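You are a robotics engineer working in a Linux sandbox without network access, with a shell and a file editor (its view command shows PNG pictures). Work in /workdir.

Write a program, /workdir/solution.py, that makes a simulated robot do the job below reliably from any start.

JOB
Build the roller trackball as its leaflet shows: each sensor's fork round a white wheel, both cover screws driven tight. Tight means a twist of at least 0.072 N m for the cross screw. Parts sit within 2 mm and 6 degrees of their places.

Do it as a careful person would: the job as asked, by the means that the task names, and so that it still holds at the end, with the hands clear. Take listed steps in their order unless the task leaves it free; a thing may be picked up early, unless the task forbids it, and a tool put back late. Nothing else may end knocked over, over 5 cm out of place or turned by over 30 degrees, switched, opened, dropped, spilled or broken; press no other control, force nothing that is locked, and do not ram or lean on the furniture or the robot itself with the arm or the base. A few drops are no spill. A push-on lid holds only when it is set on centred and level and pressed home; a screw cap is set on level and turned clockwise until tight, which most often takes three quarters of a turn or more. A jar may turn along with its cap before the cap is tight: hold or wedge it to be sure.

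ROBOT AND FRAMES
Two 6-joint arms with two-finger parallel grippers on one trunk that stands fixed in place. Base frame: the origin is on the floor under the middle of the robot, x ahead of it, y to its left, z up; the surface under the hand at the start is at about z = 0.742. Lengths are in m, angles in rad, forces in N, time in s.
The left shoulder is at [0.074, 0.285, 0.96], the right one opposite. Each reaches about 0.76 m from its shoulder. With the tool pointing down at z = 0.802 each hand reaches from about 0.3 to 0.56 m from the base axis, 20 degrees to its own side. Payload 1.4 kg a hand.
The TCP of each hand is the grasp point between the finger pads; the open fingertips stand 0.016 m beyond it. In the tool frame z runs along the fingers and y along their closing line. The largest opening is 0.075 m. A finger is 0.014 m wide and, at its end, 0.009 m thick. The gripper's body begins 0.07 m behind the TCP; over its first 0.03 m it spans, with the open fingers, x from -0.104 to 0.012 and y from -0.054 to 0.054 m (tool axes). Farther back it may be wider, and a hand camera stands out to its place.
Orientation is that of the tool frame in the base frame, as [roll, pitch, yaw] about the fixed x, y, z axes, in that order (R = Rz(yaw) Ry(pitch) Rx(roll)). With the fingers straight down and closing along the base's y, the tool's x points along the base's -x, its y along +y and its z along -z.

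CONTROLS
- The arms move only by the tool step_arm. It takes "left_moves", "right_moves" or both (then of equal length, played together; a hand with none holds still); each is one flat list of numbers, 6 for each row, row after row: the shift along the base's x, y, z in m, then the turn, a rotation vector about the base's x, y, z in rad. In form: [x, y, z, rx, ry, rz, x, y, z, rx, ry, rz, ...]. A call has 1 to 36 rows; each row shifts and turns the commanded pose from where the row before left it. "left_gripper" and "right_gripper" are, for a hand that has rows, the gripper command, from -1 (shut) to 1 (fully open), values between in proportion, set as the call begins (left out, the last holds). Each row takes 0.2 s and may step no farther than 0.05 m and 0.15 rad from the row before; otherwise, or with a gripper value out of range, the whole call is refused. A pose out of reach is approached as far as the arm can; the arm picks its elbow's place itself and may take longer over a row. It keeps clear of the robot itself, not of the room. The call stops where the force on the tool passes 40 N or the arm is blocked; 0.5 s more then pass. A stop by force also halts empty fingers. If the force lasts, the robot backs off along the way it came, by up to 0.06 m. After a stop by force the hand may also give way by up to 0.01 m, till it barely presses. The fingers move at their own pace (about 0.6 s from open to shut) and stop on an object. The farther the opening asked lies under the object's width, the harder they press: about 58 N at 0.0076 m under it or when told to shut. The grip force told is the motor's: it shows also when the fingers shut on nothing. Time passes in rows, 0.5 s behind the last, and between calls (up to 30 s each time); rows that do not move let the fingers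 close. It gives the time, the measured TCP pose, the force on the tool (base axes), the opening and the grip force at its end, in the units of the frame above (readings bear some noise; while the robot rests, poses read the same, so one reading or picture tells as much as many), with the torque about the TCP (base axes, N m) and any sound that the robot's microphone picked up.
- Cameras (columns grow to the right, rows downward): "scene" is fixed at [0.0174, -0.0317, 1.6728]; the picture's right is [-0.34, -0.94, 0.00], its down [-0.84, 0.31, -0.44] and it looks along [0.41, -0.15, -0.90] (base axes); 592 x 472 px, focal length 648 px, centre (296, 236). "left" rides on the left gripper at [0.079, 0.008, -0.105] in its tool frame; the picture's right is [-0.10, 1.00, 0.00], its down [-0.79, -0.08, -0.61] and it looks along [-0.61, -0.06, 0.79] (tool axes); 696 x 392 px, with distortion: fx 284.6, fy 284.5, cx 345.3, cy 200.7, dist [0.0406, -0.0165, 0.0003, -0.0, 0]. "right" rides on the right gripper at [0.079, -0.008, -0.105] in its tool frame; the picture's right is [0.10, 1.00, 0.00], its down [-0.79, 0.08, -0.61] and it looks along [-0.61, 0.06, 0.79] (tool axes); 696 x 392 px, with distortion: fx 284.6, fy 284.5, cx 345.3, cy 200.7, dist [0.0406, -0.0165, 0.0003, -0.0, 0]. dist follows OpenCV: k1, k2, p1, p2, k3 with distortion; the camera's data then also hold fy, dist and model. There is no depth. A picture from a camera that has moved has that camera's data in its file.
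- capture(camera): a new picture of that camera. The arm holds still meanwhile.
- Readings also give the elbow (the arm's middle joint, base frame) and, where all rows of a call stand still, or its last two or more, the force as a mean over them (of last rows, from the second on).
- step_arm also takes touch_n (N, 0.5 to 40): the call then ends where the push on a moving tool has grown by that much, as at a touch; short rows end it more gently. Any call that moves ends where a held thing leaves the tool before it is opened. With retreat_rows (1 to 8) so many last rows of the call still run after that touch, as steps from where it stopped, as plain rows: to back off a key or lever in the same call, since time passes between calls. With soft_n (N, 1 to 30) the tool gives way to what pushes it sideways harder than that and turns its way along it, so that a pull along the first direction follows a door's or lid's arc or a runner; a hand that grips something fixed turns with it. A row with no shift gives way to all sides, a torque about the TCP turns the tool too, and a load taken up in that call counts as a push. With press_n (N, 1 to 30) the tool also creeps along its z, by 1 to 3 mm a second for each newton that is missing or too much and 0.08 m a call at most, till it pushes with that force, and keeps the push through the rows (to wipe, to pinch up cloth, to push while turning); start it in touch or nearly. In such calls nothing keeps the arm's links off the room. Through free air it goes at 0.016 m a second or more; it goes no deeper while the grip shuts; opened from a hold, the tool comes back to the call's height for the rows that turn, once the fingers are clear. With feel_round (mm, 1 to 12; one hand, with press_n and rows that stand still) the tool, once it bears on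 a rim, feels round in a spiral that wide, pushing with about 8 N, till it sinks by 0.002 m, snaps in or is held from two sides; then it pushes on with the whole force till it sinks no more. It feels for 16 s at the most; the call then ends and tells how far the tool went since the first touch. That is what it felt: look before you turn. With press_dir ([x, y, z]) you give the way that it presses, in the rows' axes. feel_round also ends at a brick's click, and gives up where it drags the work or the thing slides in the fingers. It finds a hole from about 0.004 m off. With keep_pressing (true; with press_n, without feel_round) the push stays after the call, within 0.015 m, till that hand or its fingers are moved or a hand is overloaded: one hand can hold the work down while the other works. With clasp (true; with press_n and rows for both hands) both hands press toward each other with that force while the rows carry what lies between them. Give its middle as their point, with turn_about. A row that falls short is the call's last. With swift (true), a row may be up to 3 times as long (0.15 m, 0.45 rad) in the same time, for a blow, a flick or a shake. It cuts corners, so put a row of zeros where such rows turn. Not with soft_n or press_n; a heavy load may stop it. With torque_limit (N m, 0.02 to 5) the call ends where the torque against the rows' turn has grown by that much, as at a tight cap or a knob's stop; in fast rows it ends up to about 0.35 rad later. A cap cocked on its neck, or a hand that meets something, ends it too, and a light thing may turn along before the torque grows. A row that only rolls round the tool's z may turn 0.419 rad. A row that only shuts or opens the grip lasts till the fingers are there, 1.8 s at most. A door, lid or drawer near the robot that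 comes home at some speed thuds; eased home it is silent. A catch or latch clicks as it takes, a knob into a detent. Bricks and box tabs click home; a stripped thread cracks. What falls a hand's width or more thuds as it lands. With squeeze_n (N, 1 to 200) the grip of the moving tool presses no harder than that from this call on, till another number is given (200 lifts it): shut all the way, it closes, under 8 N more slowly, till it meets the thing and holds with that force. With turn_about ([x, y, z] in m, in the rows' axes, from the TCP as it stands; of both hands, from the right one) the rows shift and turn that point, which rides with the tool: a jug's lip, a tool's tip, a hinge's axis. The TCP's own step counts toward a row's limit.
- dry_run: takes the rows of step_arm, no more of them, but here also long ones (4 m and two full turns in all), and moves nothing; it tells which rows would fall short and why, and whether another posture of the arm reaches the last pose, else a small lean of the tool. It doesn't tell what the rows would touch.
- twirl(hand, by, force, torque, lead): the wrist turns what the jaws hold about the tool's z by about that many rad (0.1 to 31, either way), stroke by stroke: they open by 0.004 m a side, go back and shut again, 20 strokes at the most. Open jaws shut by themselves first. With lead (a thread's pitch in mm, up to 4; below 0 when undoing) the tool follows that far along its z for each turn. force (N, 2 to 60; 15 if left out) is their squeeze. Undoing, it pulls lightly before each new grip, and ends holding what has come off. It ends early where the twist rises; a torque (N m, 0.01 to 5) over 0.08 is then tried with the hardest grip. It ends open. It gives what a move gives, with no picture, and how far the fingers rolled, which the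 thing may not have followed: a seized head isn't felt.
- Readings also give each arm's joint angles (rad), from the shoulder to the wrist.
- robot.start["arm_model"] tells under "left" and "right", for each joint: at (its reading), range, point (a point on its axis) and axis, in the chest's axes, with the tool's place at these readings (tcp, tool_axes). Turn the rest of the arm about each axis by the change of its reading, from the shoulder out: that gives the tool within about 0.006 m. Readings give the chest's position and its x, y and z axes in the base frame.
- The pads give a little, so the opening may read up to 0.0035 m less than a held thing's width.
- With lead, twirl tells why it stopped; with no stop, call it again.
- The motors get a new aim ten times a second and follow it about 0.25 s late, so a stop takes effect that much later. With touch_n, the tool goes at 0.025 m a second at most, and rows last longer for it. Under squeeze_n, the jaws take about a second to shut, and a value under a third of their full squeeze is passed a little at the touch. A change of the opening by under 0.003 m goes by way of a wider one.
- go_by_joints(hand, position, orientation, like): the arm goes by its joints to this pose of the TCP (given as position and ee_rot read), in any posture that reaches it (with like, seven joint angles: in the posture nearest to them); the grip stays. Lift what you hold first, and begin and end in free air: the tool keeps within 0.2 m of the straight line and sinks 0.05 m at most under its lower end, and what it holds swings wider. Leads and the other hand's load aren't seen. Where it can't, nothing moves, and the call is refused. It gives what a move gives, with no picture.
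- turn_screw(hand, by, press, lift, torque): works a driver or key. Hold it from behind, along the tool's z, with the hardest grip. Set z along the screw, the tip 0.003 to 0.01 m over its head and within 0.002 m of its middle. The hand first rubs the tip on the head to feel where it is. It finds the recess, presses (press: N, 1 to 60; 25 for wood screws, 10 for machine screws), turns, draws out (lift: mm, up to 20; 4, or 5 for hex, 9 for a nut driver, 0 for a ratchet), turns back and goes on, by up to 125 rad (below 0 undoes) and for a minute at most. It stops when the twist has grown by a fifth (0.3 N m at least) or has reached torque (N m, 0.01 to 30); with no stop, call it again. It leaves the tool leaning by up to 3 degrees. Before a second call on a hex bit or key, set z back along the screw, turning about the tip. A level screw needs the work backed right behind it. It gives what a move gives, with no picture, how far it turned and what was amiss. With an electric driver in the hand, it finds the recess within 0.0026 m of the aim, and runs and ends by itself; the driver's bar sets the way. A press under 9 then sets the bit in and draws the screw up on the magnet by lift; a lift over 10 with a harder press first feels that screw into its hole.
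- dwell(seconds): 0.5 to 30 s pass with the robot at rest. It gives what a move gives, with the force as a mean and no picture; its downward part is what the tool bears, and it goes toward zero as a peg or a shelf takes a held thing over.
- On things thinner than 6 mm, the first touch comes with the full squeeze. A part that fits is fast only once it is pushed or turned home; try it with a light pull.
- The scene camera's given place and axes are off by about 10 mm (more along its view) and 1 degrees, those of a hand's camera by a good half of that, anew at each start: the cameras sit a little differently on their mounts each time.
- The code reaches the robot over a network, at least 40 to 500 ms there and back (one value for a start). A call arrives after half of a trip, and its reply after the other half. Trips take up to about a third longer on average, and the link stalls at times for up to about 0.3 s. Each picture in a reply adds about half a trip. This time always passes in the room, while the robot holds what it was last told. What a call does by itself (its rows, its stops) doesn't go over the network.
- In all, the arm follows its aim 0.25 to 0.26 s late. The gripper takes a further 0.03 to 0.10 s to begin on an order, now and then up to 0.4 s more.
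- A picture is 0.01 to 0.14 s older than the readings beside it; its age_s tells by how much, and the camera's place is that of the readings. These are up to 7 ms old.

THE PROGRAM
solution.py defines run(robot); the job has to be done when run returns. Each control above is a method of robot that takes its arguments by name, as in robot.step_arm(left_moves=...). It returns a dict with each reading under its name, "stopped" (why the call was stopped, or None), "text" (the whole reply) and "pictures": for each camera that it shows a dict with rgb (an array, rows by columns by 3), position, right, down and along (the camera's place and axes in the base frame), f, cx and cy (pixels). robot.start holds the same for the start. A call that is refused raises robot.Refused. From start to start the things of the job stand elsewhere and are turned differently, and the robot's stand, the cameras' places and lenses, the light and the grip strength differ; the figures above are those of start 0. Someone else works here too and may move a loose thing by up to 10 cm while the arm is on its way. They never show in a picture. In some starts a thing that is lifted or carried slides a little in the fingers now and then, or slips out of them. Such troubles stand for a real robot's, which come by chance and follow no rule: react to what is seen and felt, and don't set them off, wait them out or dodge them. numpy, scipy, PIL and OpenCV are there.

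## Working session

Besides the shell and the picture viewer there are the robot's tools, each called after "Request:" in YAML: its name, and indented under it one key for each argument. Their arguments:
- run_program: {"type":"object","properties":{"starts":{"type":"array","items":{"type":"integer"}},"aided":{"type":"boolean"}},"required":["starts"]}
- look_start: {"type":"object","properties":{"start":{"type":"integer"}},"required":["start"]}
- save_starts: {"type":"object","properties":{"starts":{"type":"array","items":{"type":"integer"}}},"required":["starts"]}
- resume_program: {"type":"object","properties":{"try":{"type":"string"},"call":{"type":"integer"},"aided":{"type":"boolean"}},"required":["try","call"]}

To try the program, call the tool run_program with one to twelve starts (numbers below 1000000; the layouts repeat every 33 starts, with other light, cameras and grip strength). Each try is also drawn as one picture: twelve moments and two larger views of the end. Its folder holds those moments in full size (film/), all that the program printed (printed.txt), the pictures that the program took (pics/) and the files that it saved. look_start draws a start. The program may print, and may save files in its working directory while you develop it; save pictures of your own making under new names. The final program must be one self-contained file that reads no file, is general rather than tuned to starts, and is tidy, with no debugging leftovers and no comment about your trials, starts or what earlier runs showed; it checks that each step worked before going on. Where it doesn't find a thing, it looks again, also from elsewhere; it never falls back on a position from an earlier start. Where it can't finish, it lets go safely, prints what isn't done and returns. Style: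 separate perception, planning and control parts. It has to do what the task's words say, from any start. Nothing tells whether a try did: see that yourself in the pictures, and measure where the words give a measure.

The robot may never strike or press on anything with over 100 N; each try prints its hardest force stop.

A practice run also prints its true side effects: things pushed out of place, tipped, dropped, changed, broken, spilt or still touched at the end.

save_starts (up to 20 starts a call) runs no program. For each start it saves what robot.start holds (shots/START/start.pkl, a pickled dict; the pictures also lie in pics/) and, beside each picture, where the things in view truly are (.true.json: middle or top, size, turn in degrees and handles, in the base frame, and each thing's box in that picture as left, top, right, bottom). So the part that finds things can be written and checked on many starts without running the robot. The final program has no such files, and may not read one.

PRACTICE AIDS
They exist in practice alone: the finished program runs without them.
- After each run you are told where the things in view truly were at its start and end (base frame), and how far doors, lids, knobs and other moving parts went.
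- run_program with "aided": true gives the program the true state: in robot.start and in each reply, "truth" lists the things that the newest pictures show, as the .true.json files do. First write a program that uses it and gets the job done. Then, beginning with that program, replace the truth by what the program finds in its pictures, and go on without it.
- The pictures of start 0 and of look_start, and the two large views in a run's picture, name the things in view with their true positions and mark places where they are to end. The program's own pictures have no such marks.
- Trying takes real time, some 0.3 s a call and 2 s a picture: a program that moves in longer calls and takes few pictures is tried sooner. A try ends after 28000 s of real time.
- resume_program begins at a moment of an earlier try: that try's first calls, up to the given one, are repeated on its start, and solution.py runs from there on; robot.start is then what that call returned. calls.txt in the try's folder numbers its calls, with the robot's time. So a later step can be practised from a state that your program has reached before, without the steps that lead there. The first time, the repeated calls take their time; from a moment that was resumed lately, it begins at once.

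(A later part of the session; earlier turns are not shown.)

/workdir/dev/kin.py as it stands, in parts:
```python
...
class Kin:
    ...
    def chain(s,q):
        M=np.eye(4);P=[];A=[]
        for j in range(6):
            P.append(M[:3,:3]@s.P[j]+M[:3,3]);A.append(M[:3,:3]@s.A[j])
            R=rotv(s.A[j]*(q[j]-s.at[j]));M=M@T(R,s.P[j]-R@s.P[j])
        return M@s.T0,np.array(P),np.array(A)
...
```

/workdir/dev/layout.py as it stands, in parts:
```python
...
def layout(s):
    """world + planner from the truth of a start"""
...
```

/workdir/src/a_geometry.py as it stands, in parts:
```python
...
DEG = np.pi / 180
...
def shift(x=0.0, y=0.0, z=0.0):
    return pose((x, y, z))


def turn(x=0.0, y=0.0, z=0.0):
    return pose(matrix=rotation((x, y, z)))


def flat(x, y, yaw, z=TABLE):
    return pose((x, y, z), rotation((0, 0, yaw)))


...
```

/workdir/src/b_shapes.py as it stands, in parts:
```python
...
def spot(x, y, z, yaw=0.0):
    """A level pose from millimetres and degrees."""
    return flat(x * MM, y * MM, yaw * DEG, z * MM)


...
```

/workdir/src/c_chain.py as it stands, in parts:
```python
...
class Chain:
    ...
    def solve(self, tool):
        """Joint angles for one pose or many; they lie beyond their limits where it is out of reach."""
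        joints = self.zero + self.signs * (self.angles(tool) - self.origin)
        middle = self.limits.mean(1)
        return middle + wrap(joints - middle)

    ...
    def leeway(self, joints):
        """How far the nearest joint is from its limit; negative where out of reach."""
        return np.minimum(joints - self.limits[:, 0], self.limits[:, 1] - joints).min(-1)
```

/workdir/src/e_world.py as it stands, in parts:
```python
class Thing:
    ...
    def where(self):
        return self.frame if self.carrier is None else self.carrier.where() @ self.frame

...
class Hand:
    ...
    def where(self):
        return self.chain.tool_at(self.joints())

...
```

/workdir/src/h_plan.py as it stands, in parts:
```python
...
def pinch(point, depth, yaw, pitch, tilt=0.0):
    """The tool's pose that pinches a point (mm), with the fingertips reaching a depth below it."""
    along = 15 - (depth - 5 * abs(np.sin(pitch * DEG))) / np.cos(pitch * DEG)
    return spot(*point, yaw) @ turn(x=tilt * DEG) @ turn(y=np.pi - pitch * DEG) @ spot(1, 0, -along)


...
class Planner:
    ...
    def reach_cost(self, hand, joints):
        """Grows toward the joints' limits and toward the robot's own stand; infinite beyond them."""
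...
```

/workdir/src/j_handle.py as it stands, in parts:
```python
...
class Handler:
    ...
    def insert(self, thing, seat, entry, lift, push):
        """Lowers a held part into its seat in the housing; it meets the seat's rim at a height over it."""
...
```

```bash
cd /workdir; grep -A14 "take cover" runs/017_start4/trace.txt | grep move | tail -3; grep -A40 "take cover" runs/017_start4/trace.txt | grep -A4 "jaws 0 "; cat > tmp/t26.py <<'E'
import sys;sys.path.insert(0,'/workdir/dev')
from layout import *
W,S,P=layout(4);L,R=W.hands['left'],W.hands['right']
GR=spot(-50,0,0)@turn(y=np.pi/2)@turn(z=np.pi/2)
keys=list(itertools.product(np.arange(.32,.43,.02),np.arange(0,.101,.02),(.90,.92),range(40,90,10),(25,35,45),(-30,-20,-10,0)))
D=np.array([flat(x,y,yaw*DEG,z)@turn(y=p*DEG)@turn(x=r*DEG) for x,y,z,yaw,p,r in keys])
lw=[];c=0
for h,G,back in [(L,pinch((-20,0,0),8,0,pl),.06) for pl in (0,20)]+[(R,GR,.1)]:
    for b in (0,back):
        q=h.chain.solve(D@G@shift(z=-b));lw.append(h.chain.leeway(q));c=c+P.reach_cost(h,q)
lw=np.min(lw,0);lw[~np.isfinite(c)]=-1;lw-=.05*np.where(np.isfinite(c),c,0)
for i in np.argsort(-lw)[:12]:
    print(np.round(keys[i],2),lw[i].round(2),L.chain.solve(D[i]@pinch((-20,0,0),8,0,0)).round(2),R.chain.solve(D[i]@GR@shift(z=-.1)).round(2),(D[i]@GR@R.mount)[:3,3].round(2))
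E
OMP_NUM_THREADS=1 python tmp/t26.py
```

```text
  #33 r move9 err [-0.8 -0.7 -1.8 0.0 0.3 -0.1] at [ 380.4 -237.1  815. ]
  #35 r move19 err [-0.2 0.8 -1.1 -0.0 0.1 0.3] at [373.4 -88.6 857.9]
  #37 r move10 err [-1.4 -0.2 -1.6 -0.0 0.3 -0.1] at [373.6 -88.9 809.1]
  #32 jaws 0 -> 56.6 51.1N
  #33 r move9 err [-0.8 -0.7 -1.8 0.0 0.3 -0.1] at [ 380.4 -237.1  815. ]
  #34 held cover 0.55 n322 | 0.55 n321 -> [0.2 -0.1 -0.0 0.3 0.0 -0.0]
  #35 r move19 err [-0.2 0.8 -1.1 -0.0 0.1 0.3] at [373.4 -88.6 857.9]
  #36 obs driver ok 0.67 n214 [0.4 1.8 2.4 0.2 -0.3 0.2]
[  0.38   0.06   0.9   40.    35.   -30.  ] 0.62 [0.3  0.4  1.91 0.62 0.81 1.25] [ 0.84 -0.35  2.43  0.11  1.68  1.13] [0.22 0.01 0.95]
[  0.34   0.08   0.9   40.    35.   -30.  ] 0.61 [0.27 0.26 2.1  0.59 0.81 1.22] [ 1.03 -0.39  2.44  0.15  1.84  1.24] [0.18 0.03 0.95]
[  0.36   0.08   0.9   40.    35.   -30.  ] 0.61 [0.26 0.33 2.01 0.63 0.8  1.19] [ 0.96 -0.34  2.42  0.12  1.78  1.2 ] [0.2  0.03 0.95]
[  0.42   0.04   0.9   40.    35.   -30.  ] 0.6 [0.32 0.55 1.68 0.68 0.82 1.27] [ 0.66 -0.29  2.38  0.08  1.54  1.03] [ 0.26 -0.01  0.95]
[  0.4    0.06   0.9   40.    35.   -30.  ] 0.6 [0.28 0.47 1.8  0.67 0.81 1.23] [ 0.78 -0.29  2.39  0.09  1.64  1.09] [0.24 0.01 0.95]
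[  0.4    0.04   0.9   40.    35.   -30.  ] 0.6 [0.33 0.48 1.79 0.63 0.82 1.29] [ 0.72 -0.35  2.43  0.11  1.58  1.06] [ 0.24 -0.01  0.95]
[  0.36   0.06   0.92  40.    35.   -30.  ] 0.59 [0.32 0.3  1.96 0.65 0.81 1.27] [ 0.9  -0.43  2.39  0.23  1.74  1.17] [0.2  0.01 0.97]
[  0.36   0.06   0.9   40.    35.   -30.  ] 0.59 [0.32 0.34 2.   0.58 0.81 1.27] [ 0.9  -0.41  2.46  0.14  1.74  1.17] [0.2  0.01 0.95]
[  0.32   0.1    0.9   40.    35.   -30.  ] 0.59 [0.23 0.19 2.19 0.62 0.8  1.15] [ 1.15 -0.35  2.41  0.17  1.94  1.32] [0.16 0.05 0.95]
[  0.32   0.08   0.9   40.    35.   -30.  ] 0.59 [0.29 0.19 2.19 0.55 0.81 1.24] [ 1.11 -0.43  2.46  0.19  1.9   1.29] [0.16 0.03 0.95]
[  0.34   0.06   0.9   40.    45.   -30.  ] 0.59 [0.29 0.37 2.05 0.6  0.67 1.27] [ 0.94 -0.3   2.19  0.48  1.74  1.22] [0.19 0.02 0.98]
[  0.32   0.08   0.92  40.    35.   -30.  ] 0.58 [0.29 0.15 2.15 0.64 0.81 1.24] [ 1.11 -0.45  2.39  0.28  1.9   1.29] [0.16 0.03 0.97]
```

```bash
cd /workdir && wc -l src/*.py
```

```text
  209 src/a_geometry.py
  123 src/b_shapes.py
   86 src/c_chain.py
  181 src/d_match.py
  216 src/e_world.py
  160 src/f_search.py
  131 src/g_survey.py
  258 src/h_plan.py
  167 src/i_arm.py
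  174 src/j_handle.py
  125 src/k_job.py
 1830 total
```

```bash
cd /workdir && cat src/a_geometry.py src/b_shapes.py src/c_chain.py
```

```text
"""Builds the roller trackball.

The file has four parts: geometry (frames and the shapes of the things), perception
(fitting those shapes to the hand cameras' pictures), planning (grasps, reach, clearance)
and control (moving the soft arms, and the steps of the job).
Poses are 4 x 4 matrices in metres; shapes are written down in millimetres.
"""
import functools
import itertools

import cv2
import numpy as np
from scipy.optimize import least_squares
from scipy.spatial import ConvexHull, cKDTree
from scipy.spatial.transform import Rotation

MM = 1e-3
DEG = np.pi / 180
TABLE = 0.742
HANDS = ("left", "right")
UP = np.array([0.0, 0.0, 1.0])


# ======================================================================================
# Geometry
# ======================================================================================

def skew(v):
    return np.array([[0, -v[2], v[1]], [v[2], 0, -v[0]], [-v[1], v[0], 0]])


def rotation(vector):
    angle = np.linalg.norm(vector)
    if angle < 1e-12:
        return np.eye(3)
    k = skew(np.asarray(vector) / angle)
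    return np.eye(3) + np.sin(angle) * k + (1 - np.cos(angle)) * k @ k


def turn_of(matrix):
    """The rotation vector of a rotation matrix (or of a pose)."""
    sines = np.array([matrix[2, 1] - matrix[1, 2], matrix[0, 2] - matrix[2, 0], matrix[1, 0] - matrix[0, 1]]) / 2
    angle = np.arctan2(np.linalg.norm(sines), (np.trace(matrix[:3, :3]) - 1) / 2)
    return sines / np.sinc(angle / np.pi) if angle < 3 else Rotation.from_matrix(matrix[:3, :3]).as_rotvec()


def pose(position=(0, 0, 0), matrix=np.eye(3)):
    result = np.eye(4)
    result[:3, :3] = matrix
    result[:3, 3] = position
    return result


def shift(x=0.0, y=0.0, z=0.0):
    return pose((x, y, z))


def turn(x=0.0, y=0.0, z=0.0):
    return pose(matrix=rotation((x, y, z)))


def flat(x, y, yaw, z=TABLE):
    return pose((x, y, z), rotation((0, 0, yaw)))


def inverse(frame):
    return pose(-frame[:3, :3].T @ frame[:3, 3], frame[:3, :3].T)


def apply(frame, points):
    """Points carried by a pose, or by each of many poses."""
    offset = frame[:3, 3] if frame.ndim == 2 else frame[..., None, :3, 3]
    return np.asarray(points) @ np.swapaxes(frame[..., :3, :3], -1, -2) + offset


def nudge(step):
    """The pose of a six-vector: shift, then rotation vector."""
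    return pose(step[:3], rotation(step[3:6]))


def step_of(frame):
    return np.r_[frame[:3, 3], turn_of(frame)]


def gap_between(start, end):
    """Shift and turn, in the base's axes, that take one pose to another."""
    return np.r_[end[:3, 3] - start[:3, 3], turn_of(end[:3, :3] @ start[:3, :3].T)]


def moved_by(frame, step):
    return pose(frame[:3, 3] + step[:3], rotation(step[3:6]) @ frame[:3, :3])


def blend(start, end, share):
    return moved_by(start, gap_between(start, end) * share)


def adjoint(frame):
    """The matrix that carries a small step from a frame's own axes into its parent's."""
    matrix = frame[:3, :3]
    return np.block([[matrix, skew(frame[:3, 3]) @ matrix], [np.zeros((3, 3)), matrix]])


def yaw_of(frame):
    return np.arctan2(frame[1, 0], frame[0, 0])


def wrap(angle, period=2 * np.pi):
    return (angle + period / 2) % period - period / 2


def unit(vector):
    return vector / np.linalg.norm(vector, axis=-1, keepdims=True)


class Shape:
    """A union of convex pieces, each (corner points in mm, material); clarity is how well its edges tend to show."""

    def __init__(self, pieces, spacing=1.5, clarity=1.0):
        self.pieces, self.materials, self.clarity = pieces, [material for _, material in pieces], clarity
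        self.corners = np.vstack([points for points, _ in pieces]) * MM
        self.planes, self.middles, self.radii = [], [], []
        ends, shares, faces = [], [], []
        first = 0
        for points, _ in pieces:
            points = np.asarray(points, float) * MM
            hull = ConvexHull(points)
            self.planes.append(np.unique(hull.equations.round(7), axis=0))
            self.middles.append((points.min(0) + points.max(0)) / 2)
            self.radii.append(np.linalg.norm(points - self.middles[-1], axis=1).max())
            for face, neighbours in enumerate(hull.neighbors):
                for corner, other in enumerate(neighbours):
                    normals = hull.equations[[face, other], :3]
                    if other < face or normals[0] @ normals[1] > 0.99999:
                        continue
                    a, b = np.delete(hull.simplices[face], corner)
                    count = max(1, int(np.linalg.norm(points[a] - points[b]) / MM / spacing + 0.37))
                    ends += [(first + a, first + b)] * count
                    shares += list((np.arange(count) + 0.5) / count)
                    faces += [normals] * count
            first += len(points)
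        self.middles, self.radii = np.array(self.middles), np.array(self.radii)
        self.ends, self.shares, self.faces = np.array(ends), np.array(shares)[:, None], np.array(faces)
        a, b = self.corners[self.ends[:, 0]], self.corners[self.ends[:, 1]]
        self.points, self.tangents = a + (b - a) * self.shares, unit(b - a)
        self.sharp = (self.faces[:, 0] * self.faces[:, 1]).sum(1) < 0.85

    def outline(self, eye):
        """Indices of the edge points that face the eye: creases and silhouettes."""
        facing = np.einsum("nkj,nj->nk", self.faces, eye - self.points) > 0
        return np.flatnonzero((facing[:, 0] != facing[:, 1]) | (facing[:, 0] & self.sharp))

    def cast(self, eye, rays):
        """For unit rays from the eye: distance, piece and normal of the first hit."""
        depth = np.full(len(rays), np.inf)
        piece = np.full(len(rays), -1)
        normal = np.zeros((len(rays), 3))
        offsets = self.middles - eye
        near = (offsets ** 2).sum(1)[:, None] - (offsets @ rays.T) ** 2 < self.radii[:, None] ** 2
        for index in np.flatnonzero(near.any(1)):
            chosen, planes = np.flatnonzero(near[index]), self.planes[index]
            slope = rays[chosen] @ planes[:, :3].T + 1e-12
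            reach = -(planes[:, :3] @ eye + planes[:, 3]) / slope
            entries = np.where(slope < 0, reach, -np.inf)
            face = entries.argmax(1)
            entry = entries[np.arange(len(chosen)), face]
            hit = (entry < np.where(slope > 0, reach, np.inf).min(1)) & (entry > 0) & (entry < depth[chosen])
            chosen = chosen[hit]
            depth[chosen], piece[chosen], normal[chosen] = entry[hit], index, planes[face[hit], :3]
        return depth, piece, normal

    def gap(self, points, cap):
        """About how far points are from the shape, up to a cap; negative inside it."""
        gaps = np.full(len(points), cap)
        near = np.flatnonzero(((points > self.corners.min(0) - cap) & (points < self.corners.max(0) + cap)).all(1))
        for planes, middle, radius in zip(self.planes, self.middles, self.radii) if len(near) else ():
            chosen = near[((points[near] - middle) ** 2).sum(1) < (radius + cap) ** 2]
            gaps[chosen] = np.minimum(gaps[chosen], (points[chosen] @ planes[:, :3].T + planes[:, 3]).max(1))
        return gaps


def box(xs, ys, zs, material):
    return np.array(list(itertools.product(xs, ys, zs)), float), material


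def rod(stations, material, axis=2, at=(0, 0), sides=20):
    """A turned piece along one axis, from (place on the axis, radius) stations."""
    angles = np.arange(sides) * 2 * np.pi / sides
    grow = 2 / (1 + np.cos(np.pi / sides))
    points = np.array([(at[0] + grow * radius * np.cos(a), at[1] + grow * radius * np.sin(a), place)
                       for place, radius in stations for a in angles])
    return np.roll(points, (axis + 1) % 3, axis=1), material


def wall(inner, outer, span, foot, top, bevel, material):
    """A wall across x whose top is bevelled (by width and depth) toward its inner face."""
    way = np.sign(outer - inner)
    profile = [(inner, foot), (outer, foot), (outer, top), (inner + way * bevel[0], top), (inner, top - bevel[1])]
    return np.array([(x, y, z) for x, z in profile for y in span], float), material


def placed(pieces, x=0.0, y=0.0, z=0.0, yaw=0.0):
    frame = flat(x, y, yaw * DEG, z)
    return [(apply(frame, points), material) for points, material in pieces]


def mirrored(pieces):
    """The pieces reflected in the housing's diagonal."""
    return [(points[:, [1, 0, 2]] * [-1, -1, 1], material) for points, material in pieces]
COLOURS = {name: np.array(rgb, float) for name, rgb in dict(
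    table=(.55, .65, .68), grey=(.33, .33, .35), white=(.85, .85, .82), green=(.1, .55, .22),
    black=(.06, .06, .06), finger=(.13, .13, .13), steel=(.62, .6, .56), seal=(.5, .08, .1),
    brass=(.8, .6, .15), blue=(.2, .4, .68), red=(.8, .08, .1), cream=(.92, .88, .78),
    ring=(.18, .18, .18), hollow=(.3, .36, .38), rubber=(.16, .14, .12), handle=(.15, .28, .62),
    zinc=(.3, .28, .26), chrome=(np.nan, np.nan, np.nan)).items()}


def cradle(floor, drop, material):
    """The pair of bearing seats that carries a roller along x."""
    side = [wall(7.95, 10.48, (-16.4, -12.0), floor, 18.95 - drop, (1.05, 1.3), material)]
    seat = [box((12.0, 16.4), (-7.95, 7.95), (floor, 10.3 - drop), material),
            wall(16.57, 18.9, (-7.04, 7.04), floor, 14.6 - drop, (0.8, 1.2), material)]
    seat += placed(side, yaw=90) + [(points * [1, -1, 1], material) for points, _ in placed(side, yaw=90)]
    return seat + placed(seat, yaw=180)


def housing_pieces():
    pieces = [box((-55, 55), (-55, 55), (0, 6.1), "grey")]
    socket = []
    for yaw, inner, half in ((0, 8.42, 7.9), (90, 5.38, 10.94), (180, 8.42, 7.9), (270, 5.38, 10.94)):
        pieces += placed([box((50.3, 56), (-56, 56), (0, 21.7), "grey"),
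                          box((50.3, 53), (-53, 53), (21.7, 25.4), "grey")], yaw=yaw)
        top = 11.06 if yaw == 270 else 17.0
        socket += placed([wall(inner, inner + 2.52, (-half, half), 6.1, top, (0.9, 0.9), "green")], yaw=yaw)
    for at in SCREW_HOLES:
        pieces += [rod([(6.1, 7), (41, 7)], "grey", at=at), rod([(40, 3.1), (41.02, 3.1)], "black", at=at, sides=12)]
    half = placed(cradle(6.1, 0, "white"), 0, 24) + placed(socket, 27, 41)
    return pieces + half + mirrored(half) + placed(cradle(6.1, 0, "white"), 16.97, -16.97, yaw=45)


def rest_pieces():
    pieces = [box((-112, 112), (-52, 52), (0, 5), "blue")]
    for x in REST_CRADLES:
        pieces += placed(cradle(5, 1.05, "blue"), x, -11.75, yaw=90)
    return pieces + [rod([(5, 6), (12, 6)], "blue", at=at) for at in REST_POSTS]


def roller_pieces(drum):
    pieces = [rod([(-12.15, 5.8), (12.15, 5.8)], drum, 0)]
    for way in (1, -1):
        pieces += [rod([(way * 12.15, 7.1), (way * 16.1, 7.1)], "steel", 0),
                   rod([(way * 12.12, 6.6), (way * 16.13, 6.6)], "seal", 0),
                   rod([(way * 14.0, 3.5), (way * 16.16, 3.5)], "steel", 0, sides=12)]
    return pieces


def cover_pieces():
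    holes = [rod([(22, 2.9), (23.12, 2.9)], "black", at=at, sides=12) for at in SCREW_HOLES]
    return holes + [box((-56, 56), (-56, 56), (0, 23.1), "cream"), rod([(23.1, 28.9), (31.2, 28.9)], "ring", sides=32),
                    rod([(23.1, 22.5), (31.22, 22.5)], "hollow", sides=32)]


def ball_pieces():
    return [rod([(25.2 * np.sin(a), 25.2 * np.cos(a)) for a in np.linspace(-1.45, 1.45, 15)], "red", sides=28)]


def finger_pieces(opening):
    """Both fingers in the tool's frame, at an opening in mm."""
    tip = [(3.44, 0.05, 15.05), (-6.09, 0.05, 14.87), (5.38, 2.35, 16.05), (-6.09, 2.35, 13.87),
           (-18.61, -0.05, -0.12), (-16.61, 3.35, -0.12)]
    knee = [(4.54, 2, -9.39), (4.24, 7.5, -9.39), (-27.1, 0.56, -9.39), (-19.1, 7.5, -9.39)]
    root = [(5, 3, -50), (-64.28, 3.23, -50), (5.7, 23.2, -50.3), (-52.3, 20, -50.3), (4, 26, -60),
            (-52.3, 23, -60), (4, 6, -58), (-64.28, 6, -58)]
    return [((np.array(points) + [0, opening / 2, 0]) * [1, way, 1], "finger")
            for way in (1, -1) for points in (tip + knee, knee + root)]


@functools.lru_cache(maxsize=None)
def jaws(opening):
    """The fingers and the palm, at an opening in mm."""
    return Shape(finger_pieces(opening) + [box((-104, 12), (-54, 54), (-100, -60), "finger")], 2)


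SCREW_HOLES = ((41.05, -41.05), (-41.05, 41.05))
REST_CRADLES = (-92.55, -41.24, 9.88)
REST_POSTS = ((56.3, -39.85), (98.3, -39.85))
COVER_FOOT = 21.7
BALL_HEIGHT = 37.7

HOUSING = Shape(housing_pieces())
REST = Shape(rest_pieces())
COVER = Shape(cover_pieces())
BALL = Shape(ball_pieces(), 3, 0.5)
CLOSED = Shape([box((-56, 56), (-56, 56), (0, COVER_FOOT), "grey")] + placed(cover_pieces(), z=COVER_FOOT)
               + placed(ball_pieces(), z=BALL_HEIGHT))
IDLER = Shape(roller_pieces("brass"), 1)
ENCODER = Shape(roller_pieces("steel") + [rod([(16.1, 2.2), (26, 2.2)], "steel", 0, sides=12),
                                          rod([(26, 10.15), (28, 10.15)], "white", 0, sides=24)], 1)
SENSOR = Shape([box((-7.8, 7.8), (-4.7, 2.75), (0, 27.1), "black"), box((-7.8, 7.8), (2.75, 4.7), (0, 27.6), "green"),
                box((-7, 7), (-4.7, 2.75), (27.1, 27.8), "green"), box((2.4, 6.2), (-11, -4.7), (8, 16.5), "black"),
                box((-6.2, -2.4), (-11, -4.7), (8, 16.5), "black")], 1, 0.8)
SCREW = Shape([rod([(-4, 4.4), (-0.8, 4.4), (0, 3.9)], "zinc"), rod([(-20, 2.5), (-4, 2.5)], "zinc")], 0.8, 0.7)
DRIVER = Shape([rod([(102, 0.8), (97.9, 3.05), (86.2, 3.05)], "rubber", 0, sides=10),
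                rod([(86.2, 3.05), (-0.7, 3.05)], "chrome", 0, sides=10),
                rod([(-0.7, 7.2), (-1.9, 11.2), (-6.9, 13.35), (-19.3, 11.9)], "handle", 0),
                rod([(-19.3, 11.9), (-24.7, 12.7)], "handle", 0),
                rod([(-24.7, 12.7), (-42, 15.9), (-56, 16.2), (-85.6, 16.3)], "rubber", 0),
                rod([(-85.6, 16.3), (-95, 15.9), (-100.2, 11), (-101.5, 8.6)], "handle", 0)], 2)


def spot(x, y, z, yaw=0.0):
    """A level pose from millimetres and degrees."""
    return flat(x * MM, y * MM, yaw * DEG, z * MM)


# Where the parts wait on the blue rest, and where they belong in the housing.
ROLLER_RESTS = [spot(x, -11.75, 17.2, 90) for x in REST_CRADLES]
SCREW_RESTS = [spot(x, y, 25.5) for x, y in REST_POSTS]
BALL_REST = spot(78.3, 24.2, 32.6)
ENCODER_SEATS = [spot(0, 24, 17.8), spot(-24, 0, 17.8, -90)]
IDLER_SEAT = spot(16.97, -16.97, 17.8, 45)
SENSOR_SEATS = [spot(27, 41, 6.1), spot(-41, -27, 6.1, 90)]
BALL_SEAT = spot(0, 0, BALL_HEIGHT)
COVER_SEAT = spot(0, 0, COVER_FOOT)


LYING_DRIVER = spot(0, 0, 14) @ turn(y=4 * DEG)

LOADED_REST = Shape(rest_pieces() + [(apply(frame, points * MM) / MM, material) for shape, frame in zip(
    (ENCODER, ENCODER, IDLER), ROLLER_RESTS) for points, material in shape.pieces])


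def turns_about(axis, angles):
    k = skew(axis)
    return np.eye(3) + np.sin(angles)[..., None, None] * k + (1 - np.cos(angles))[..., None, None] * (k @ k)


def dot(a, b):
    return (a * b).sum(-1)


def angle_about(axis, a, b):
    return np.arctan2(dot(axis, np.cross(a, b)), dot(a, b))


class Chain:
    """An arm's kinematics: a base yaw, three parallel pitch joints, a wrist yaw and a roll."""

    JOINTS = [0, 1, 3, 4, 5, 6]

    def __init__(self, model, chest):
        self.zero = np.array(model["at"])[self.JOINTS]
        self.limits = np.array(model["range"])[self.JOINTS]
        self.points = np.array(model["point"])[self.JOINTS] + chest
        self.axes = unit(np.array(model["axis"])[self.JOINTS])
        self.tool = pose(np.array(model["tcp"]) + chest, Rotation.from_matrix(np.array(model["tool_axes"]).T).as_matrix())
        self.base = self.points[0] * [1, 1, 0]
        wrist = self.points[5] + self.axes[5] * dot(self.points[4] - self.points[5], self.axes[5])
        self.wrist = apply(inverse(self.tool), wrist)
        self.shoulder = np.array([np.linalg.norm((self.points[1] - self.base)[:2]), self.points[1, 2]])
        self.links = np.linalg.norm(np.diff(self.points[1:4], axis=0), axis=1)
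        side, across = self.plane(self.tool, wrist)[1:]
        self.knuckle = np.array([across, np.cross(across, side)]) @ (self.points[3] - wrist)
        self.signs = np.sign(dot(self.axes, np.array([UP, side, side, side, across, self.tool[:3, 2]])))
        self.origin = self.angles(self.tool)
        self.limits[2, 0] = self.zero[2] - self.origin[2] + 0.2

    def plane(self, tool, wrist):
        """The arm's plane (outward and sideways) and the wrist yaw's axis."""
        outward = unit((wrist - self.base) * [1, 1, 0])
        side = np.cross(UP, outward)
        return outward, side, unit(np.cross(tool[..., :3, 2], side))

    def angles(self, tool):
        wrist = tool[..., :3, :3] @ self.wrist + tool[..., :3, 3]
        outward, side, across = self.plane(tool, wrist)
        knuckle = wrist + self.knuckle[0] * across + self.knuckle[1] * np.cross(across, side)
        reach = dot(knuckle - self.base, outward) - self.shoulder[0] + 1j * (knuckle[..., 2] - self.shoulder[1])
        upper, fore = self.links
        cosine = (np.abs(reach) ** 2 - upper ** 2 - fore ** 2) / (2 * upper * fore)
        elbow = np.arccos(np.clip(cosine, -1, 1))
        lift = -np.angle(reach * np.conj(upper + fore * np.exp(-1j * elbow)))
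        return np.stack([np.arctan2(outward[..., 1], outward[..., 0]), lift, elbow,
                         angle_about(side, outward, across) - lift - elbow,
                         angle_about(across, side, tool[..., :3, 2]),
                         angle_about(tool[..., :3, 2], across, -tool[..., :3, 0])], -1)

    def solve(self, tool):
        """Joint angles for one pose or many; they lie beyond their limits where it is out of reach."""
        joints = self.zero + self.signs * (self.angles(tool) - self.origin)
        middle = self.limits.mean(1)
        return middle + wrap(joints - middle)

    def forward(self, joints):
        """The tool's pose, and each joint's point and axis, for one set of angles or many."""
        matrix, offset = np.eye(3), np.zeros(np.shape(joints)[:-1] + (3,))
        points, axes = [], []
        for index, (point, axis) in enumerate(zip(self.points, self.axes)):
            points.append(matrix @ point + offset)
            matrix = matrix @ turns_about(axis, (joints - self.zero)[..., index])
            offset = points[-1] - matrix @ point
            axes.append(matrix @ axis)
        tool = np.zeros(offset.shape[:-1] + (4, 4)) + np.eye(4)
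        tool[..., :3, :3], tool[..., :3, 3] = matrix @ self.tool[:3, :3], matrix @ self.tool[:3, 3] + offset
        return tool, np.stack(points, -2), np.stack(axes, -2)

    def tool_at(self, joints):
        return self.forward(joints)[0]

    def jacobian(self, joints):
        tool, points, axes = self.forward(joints)
        return np.vstack([np.cross(axes, tool[:3, 3] - points).T, axes.T])

    def leeway(self, joints):
        """How far the nearest joint is from its limit; negative where out of reach."""
        return np.minimum(joints - self.limits[:, 0], self.limits[:, 1] - joints).min(-1)
```

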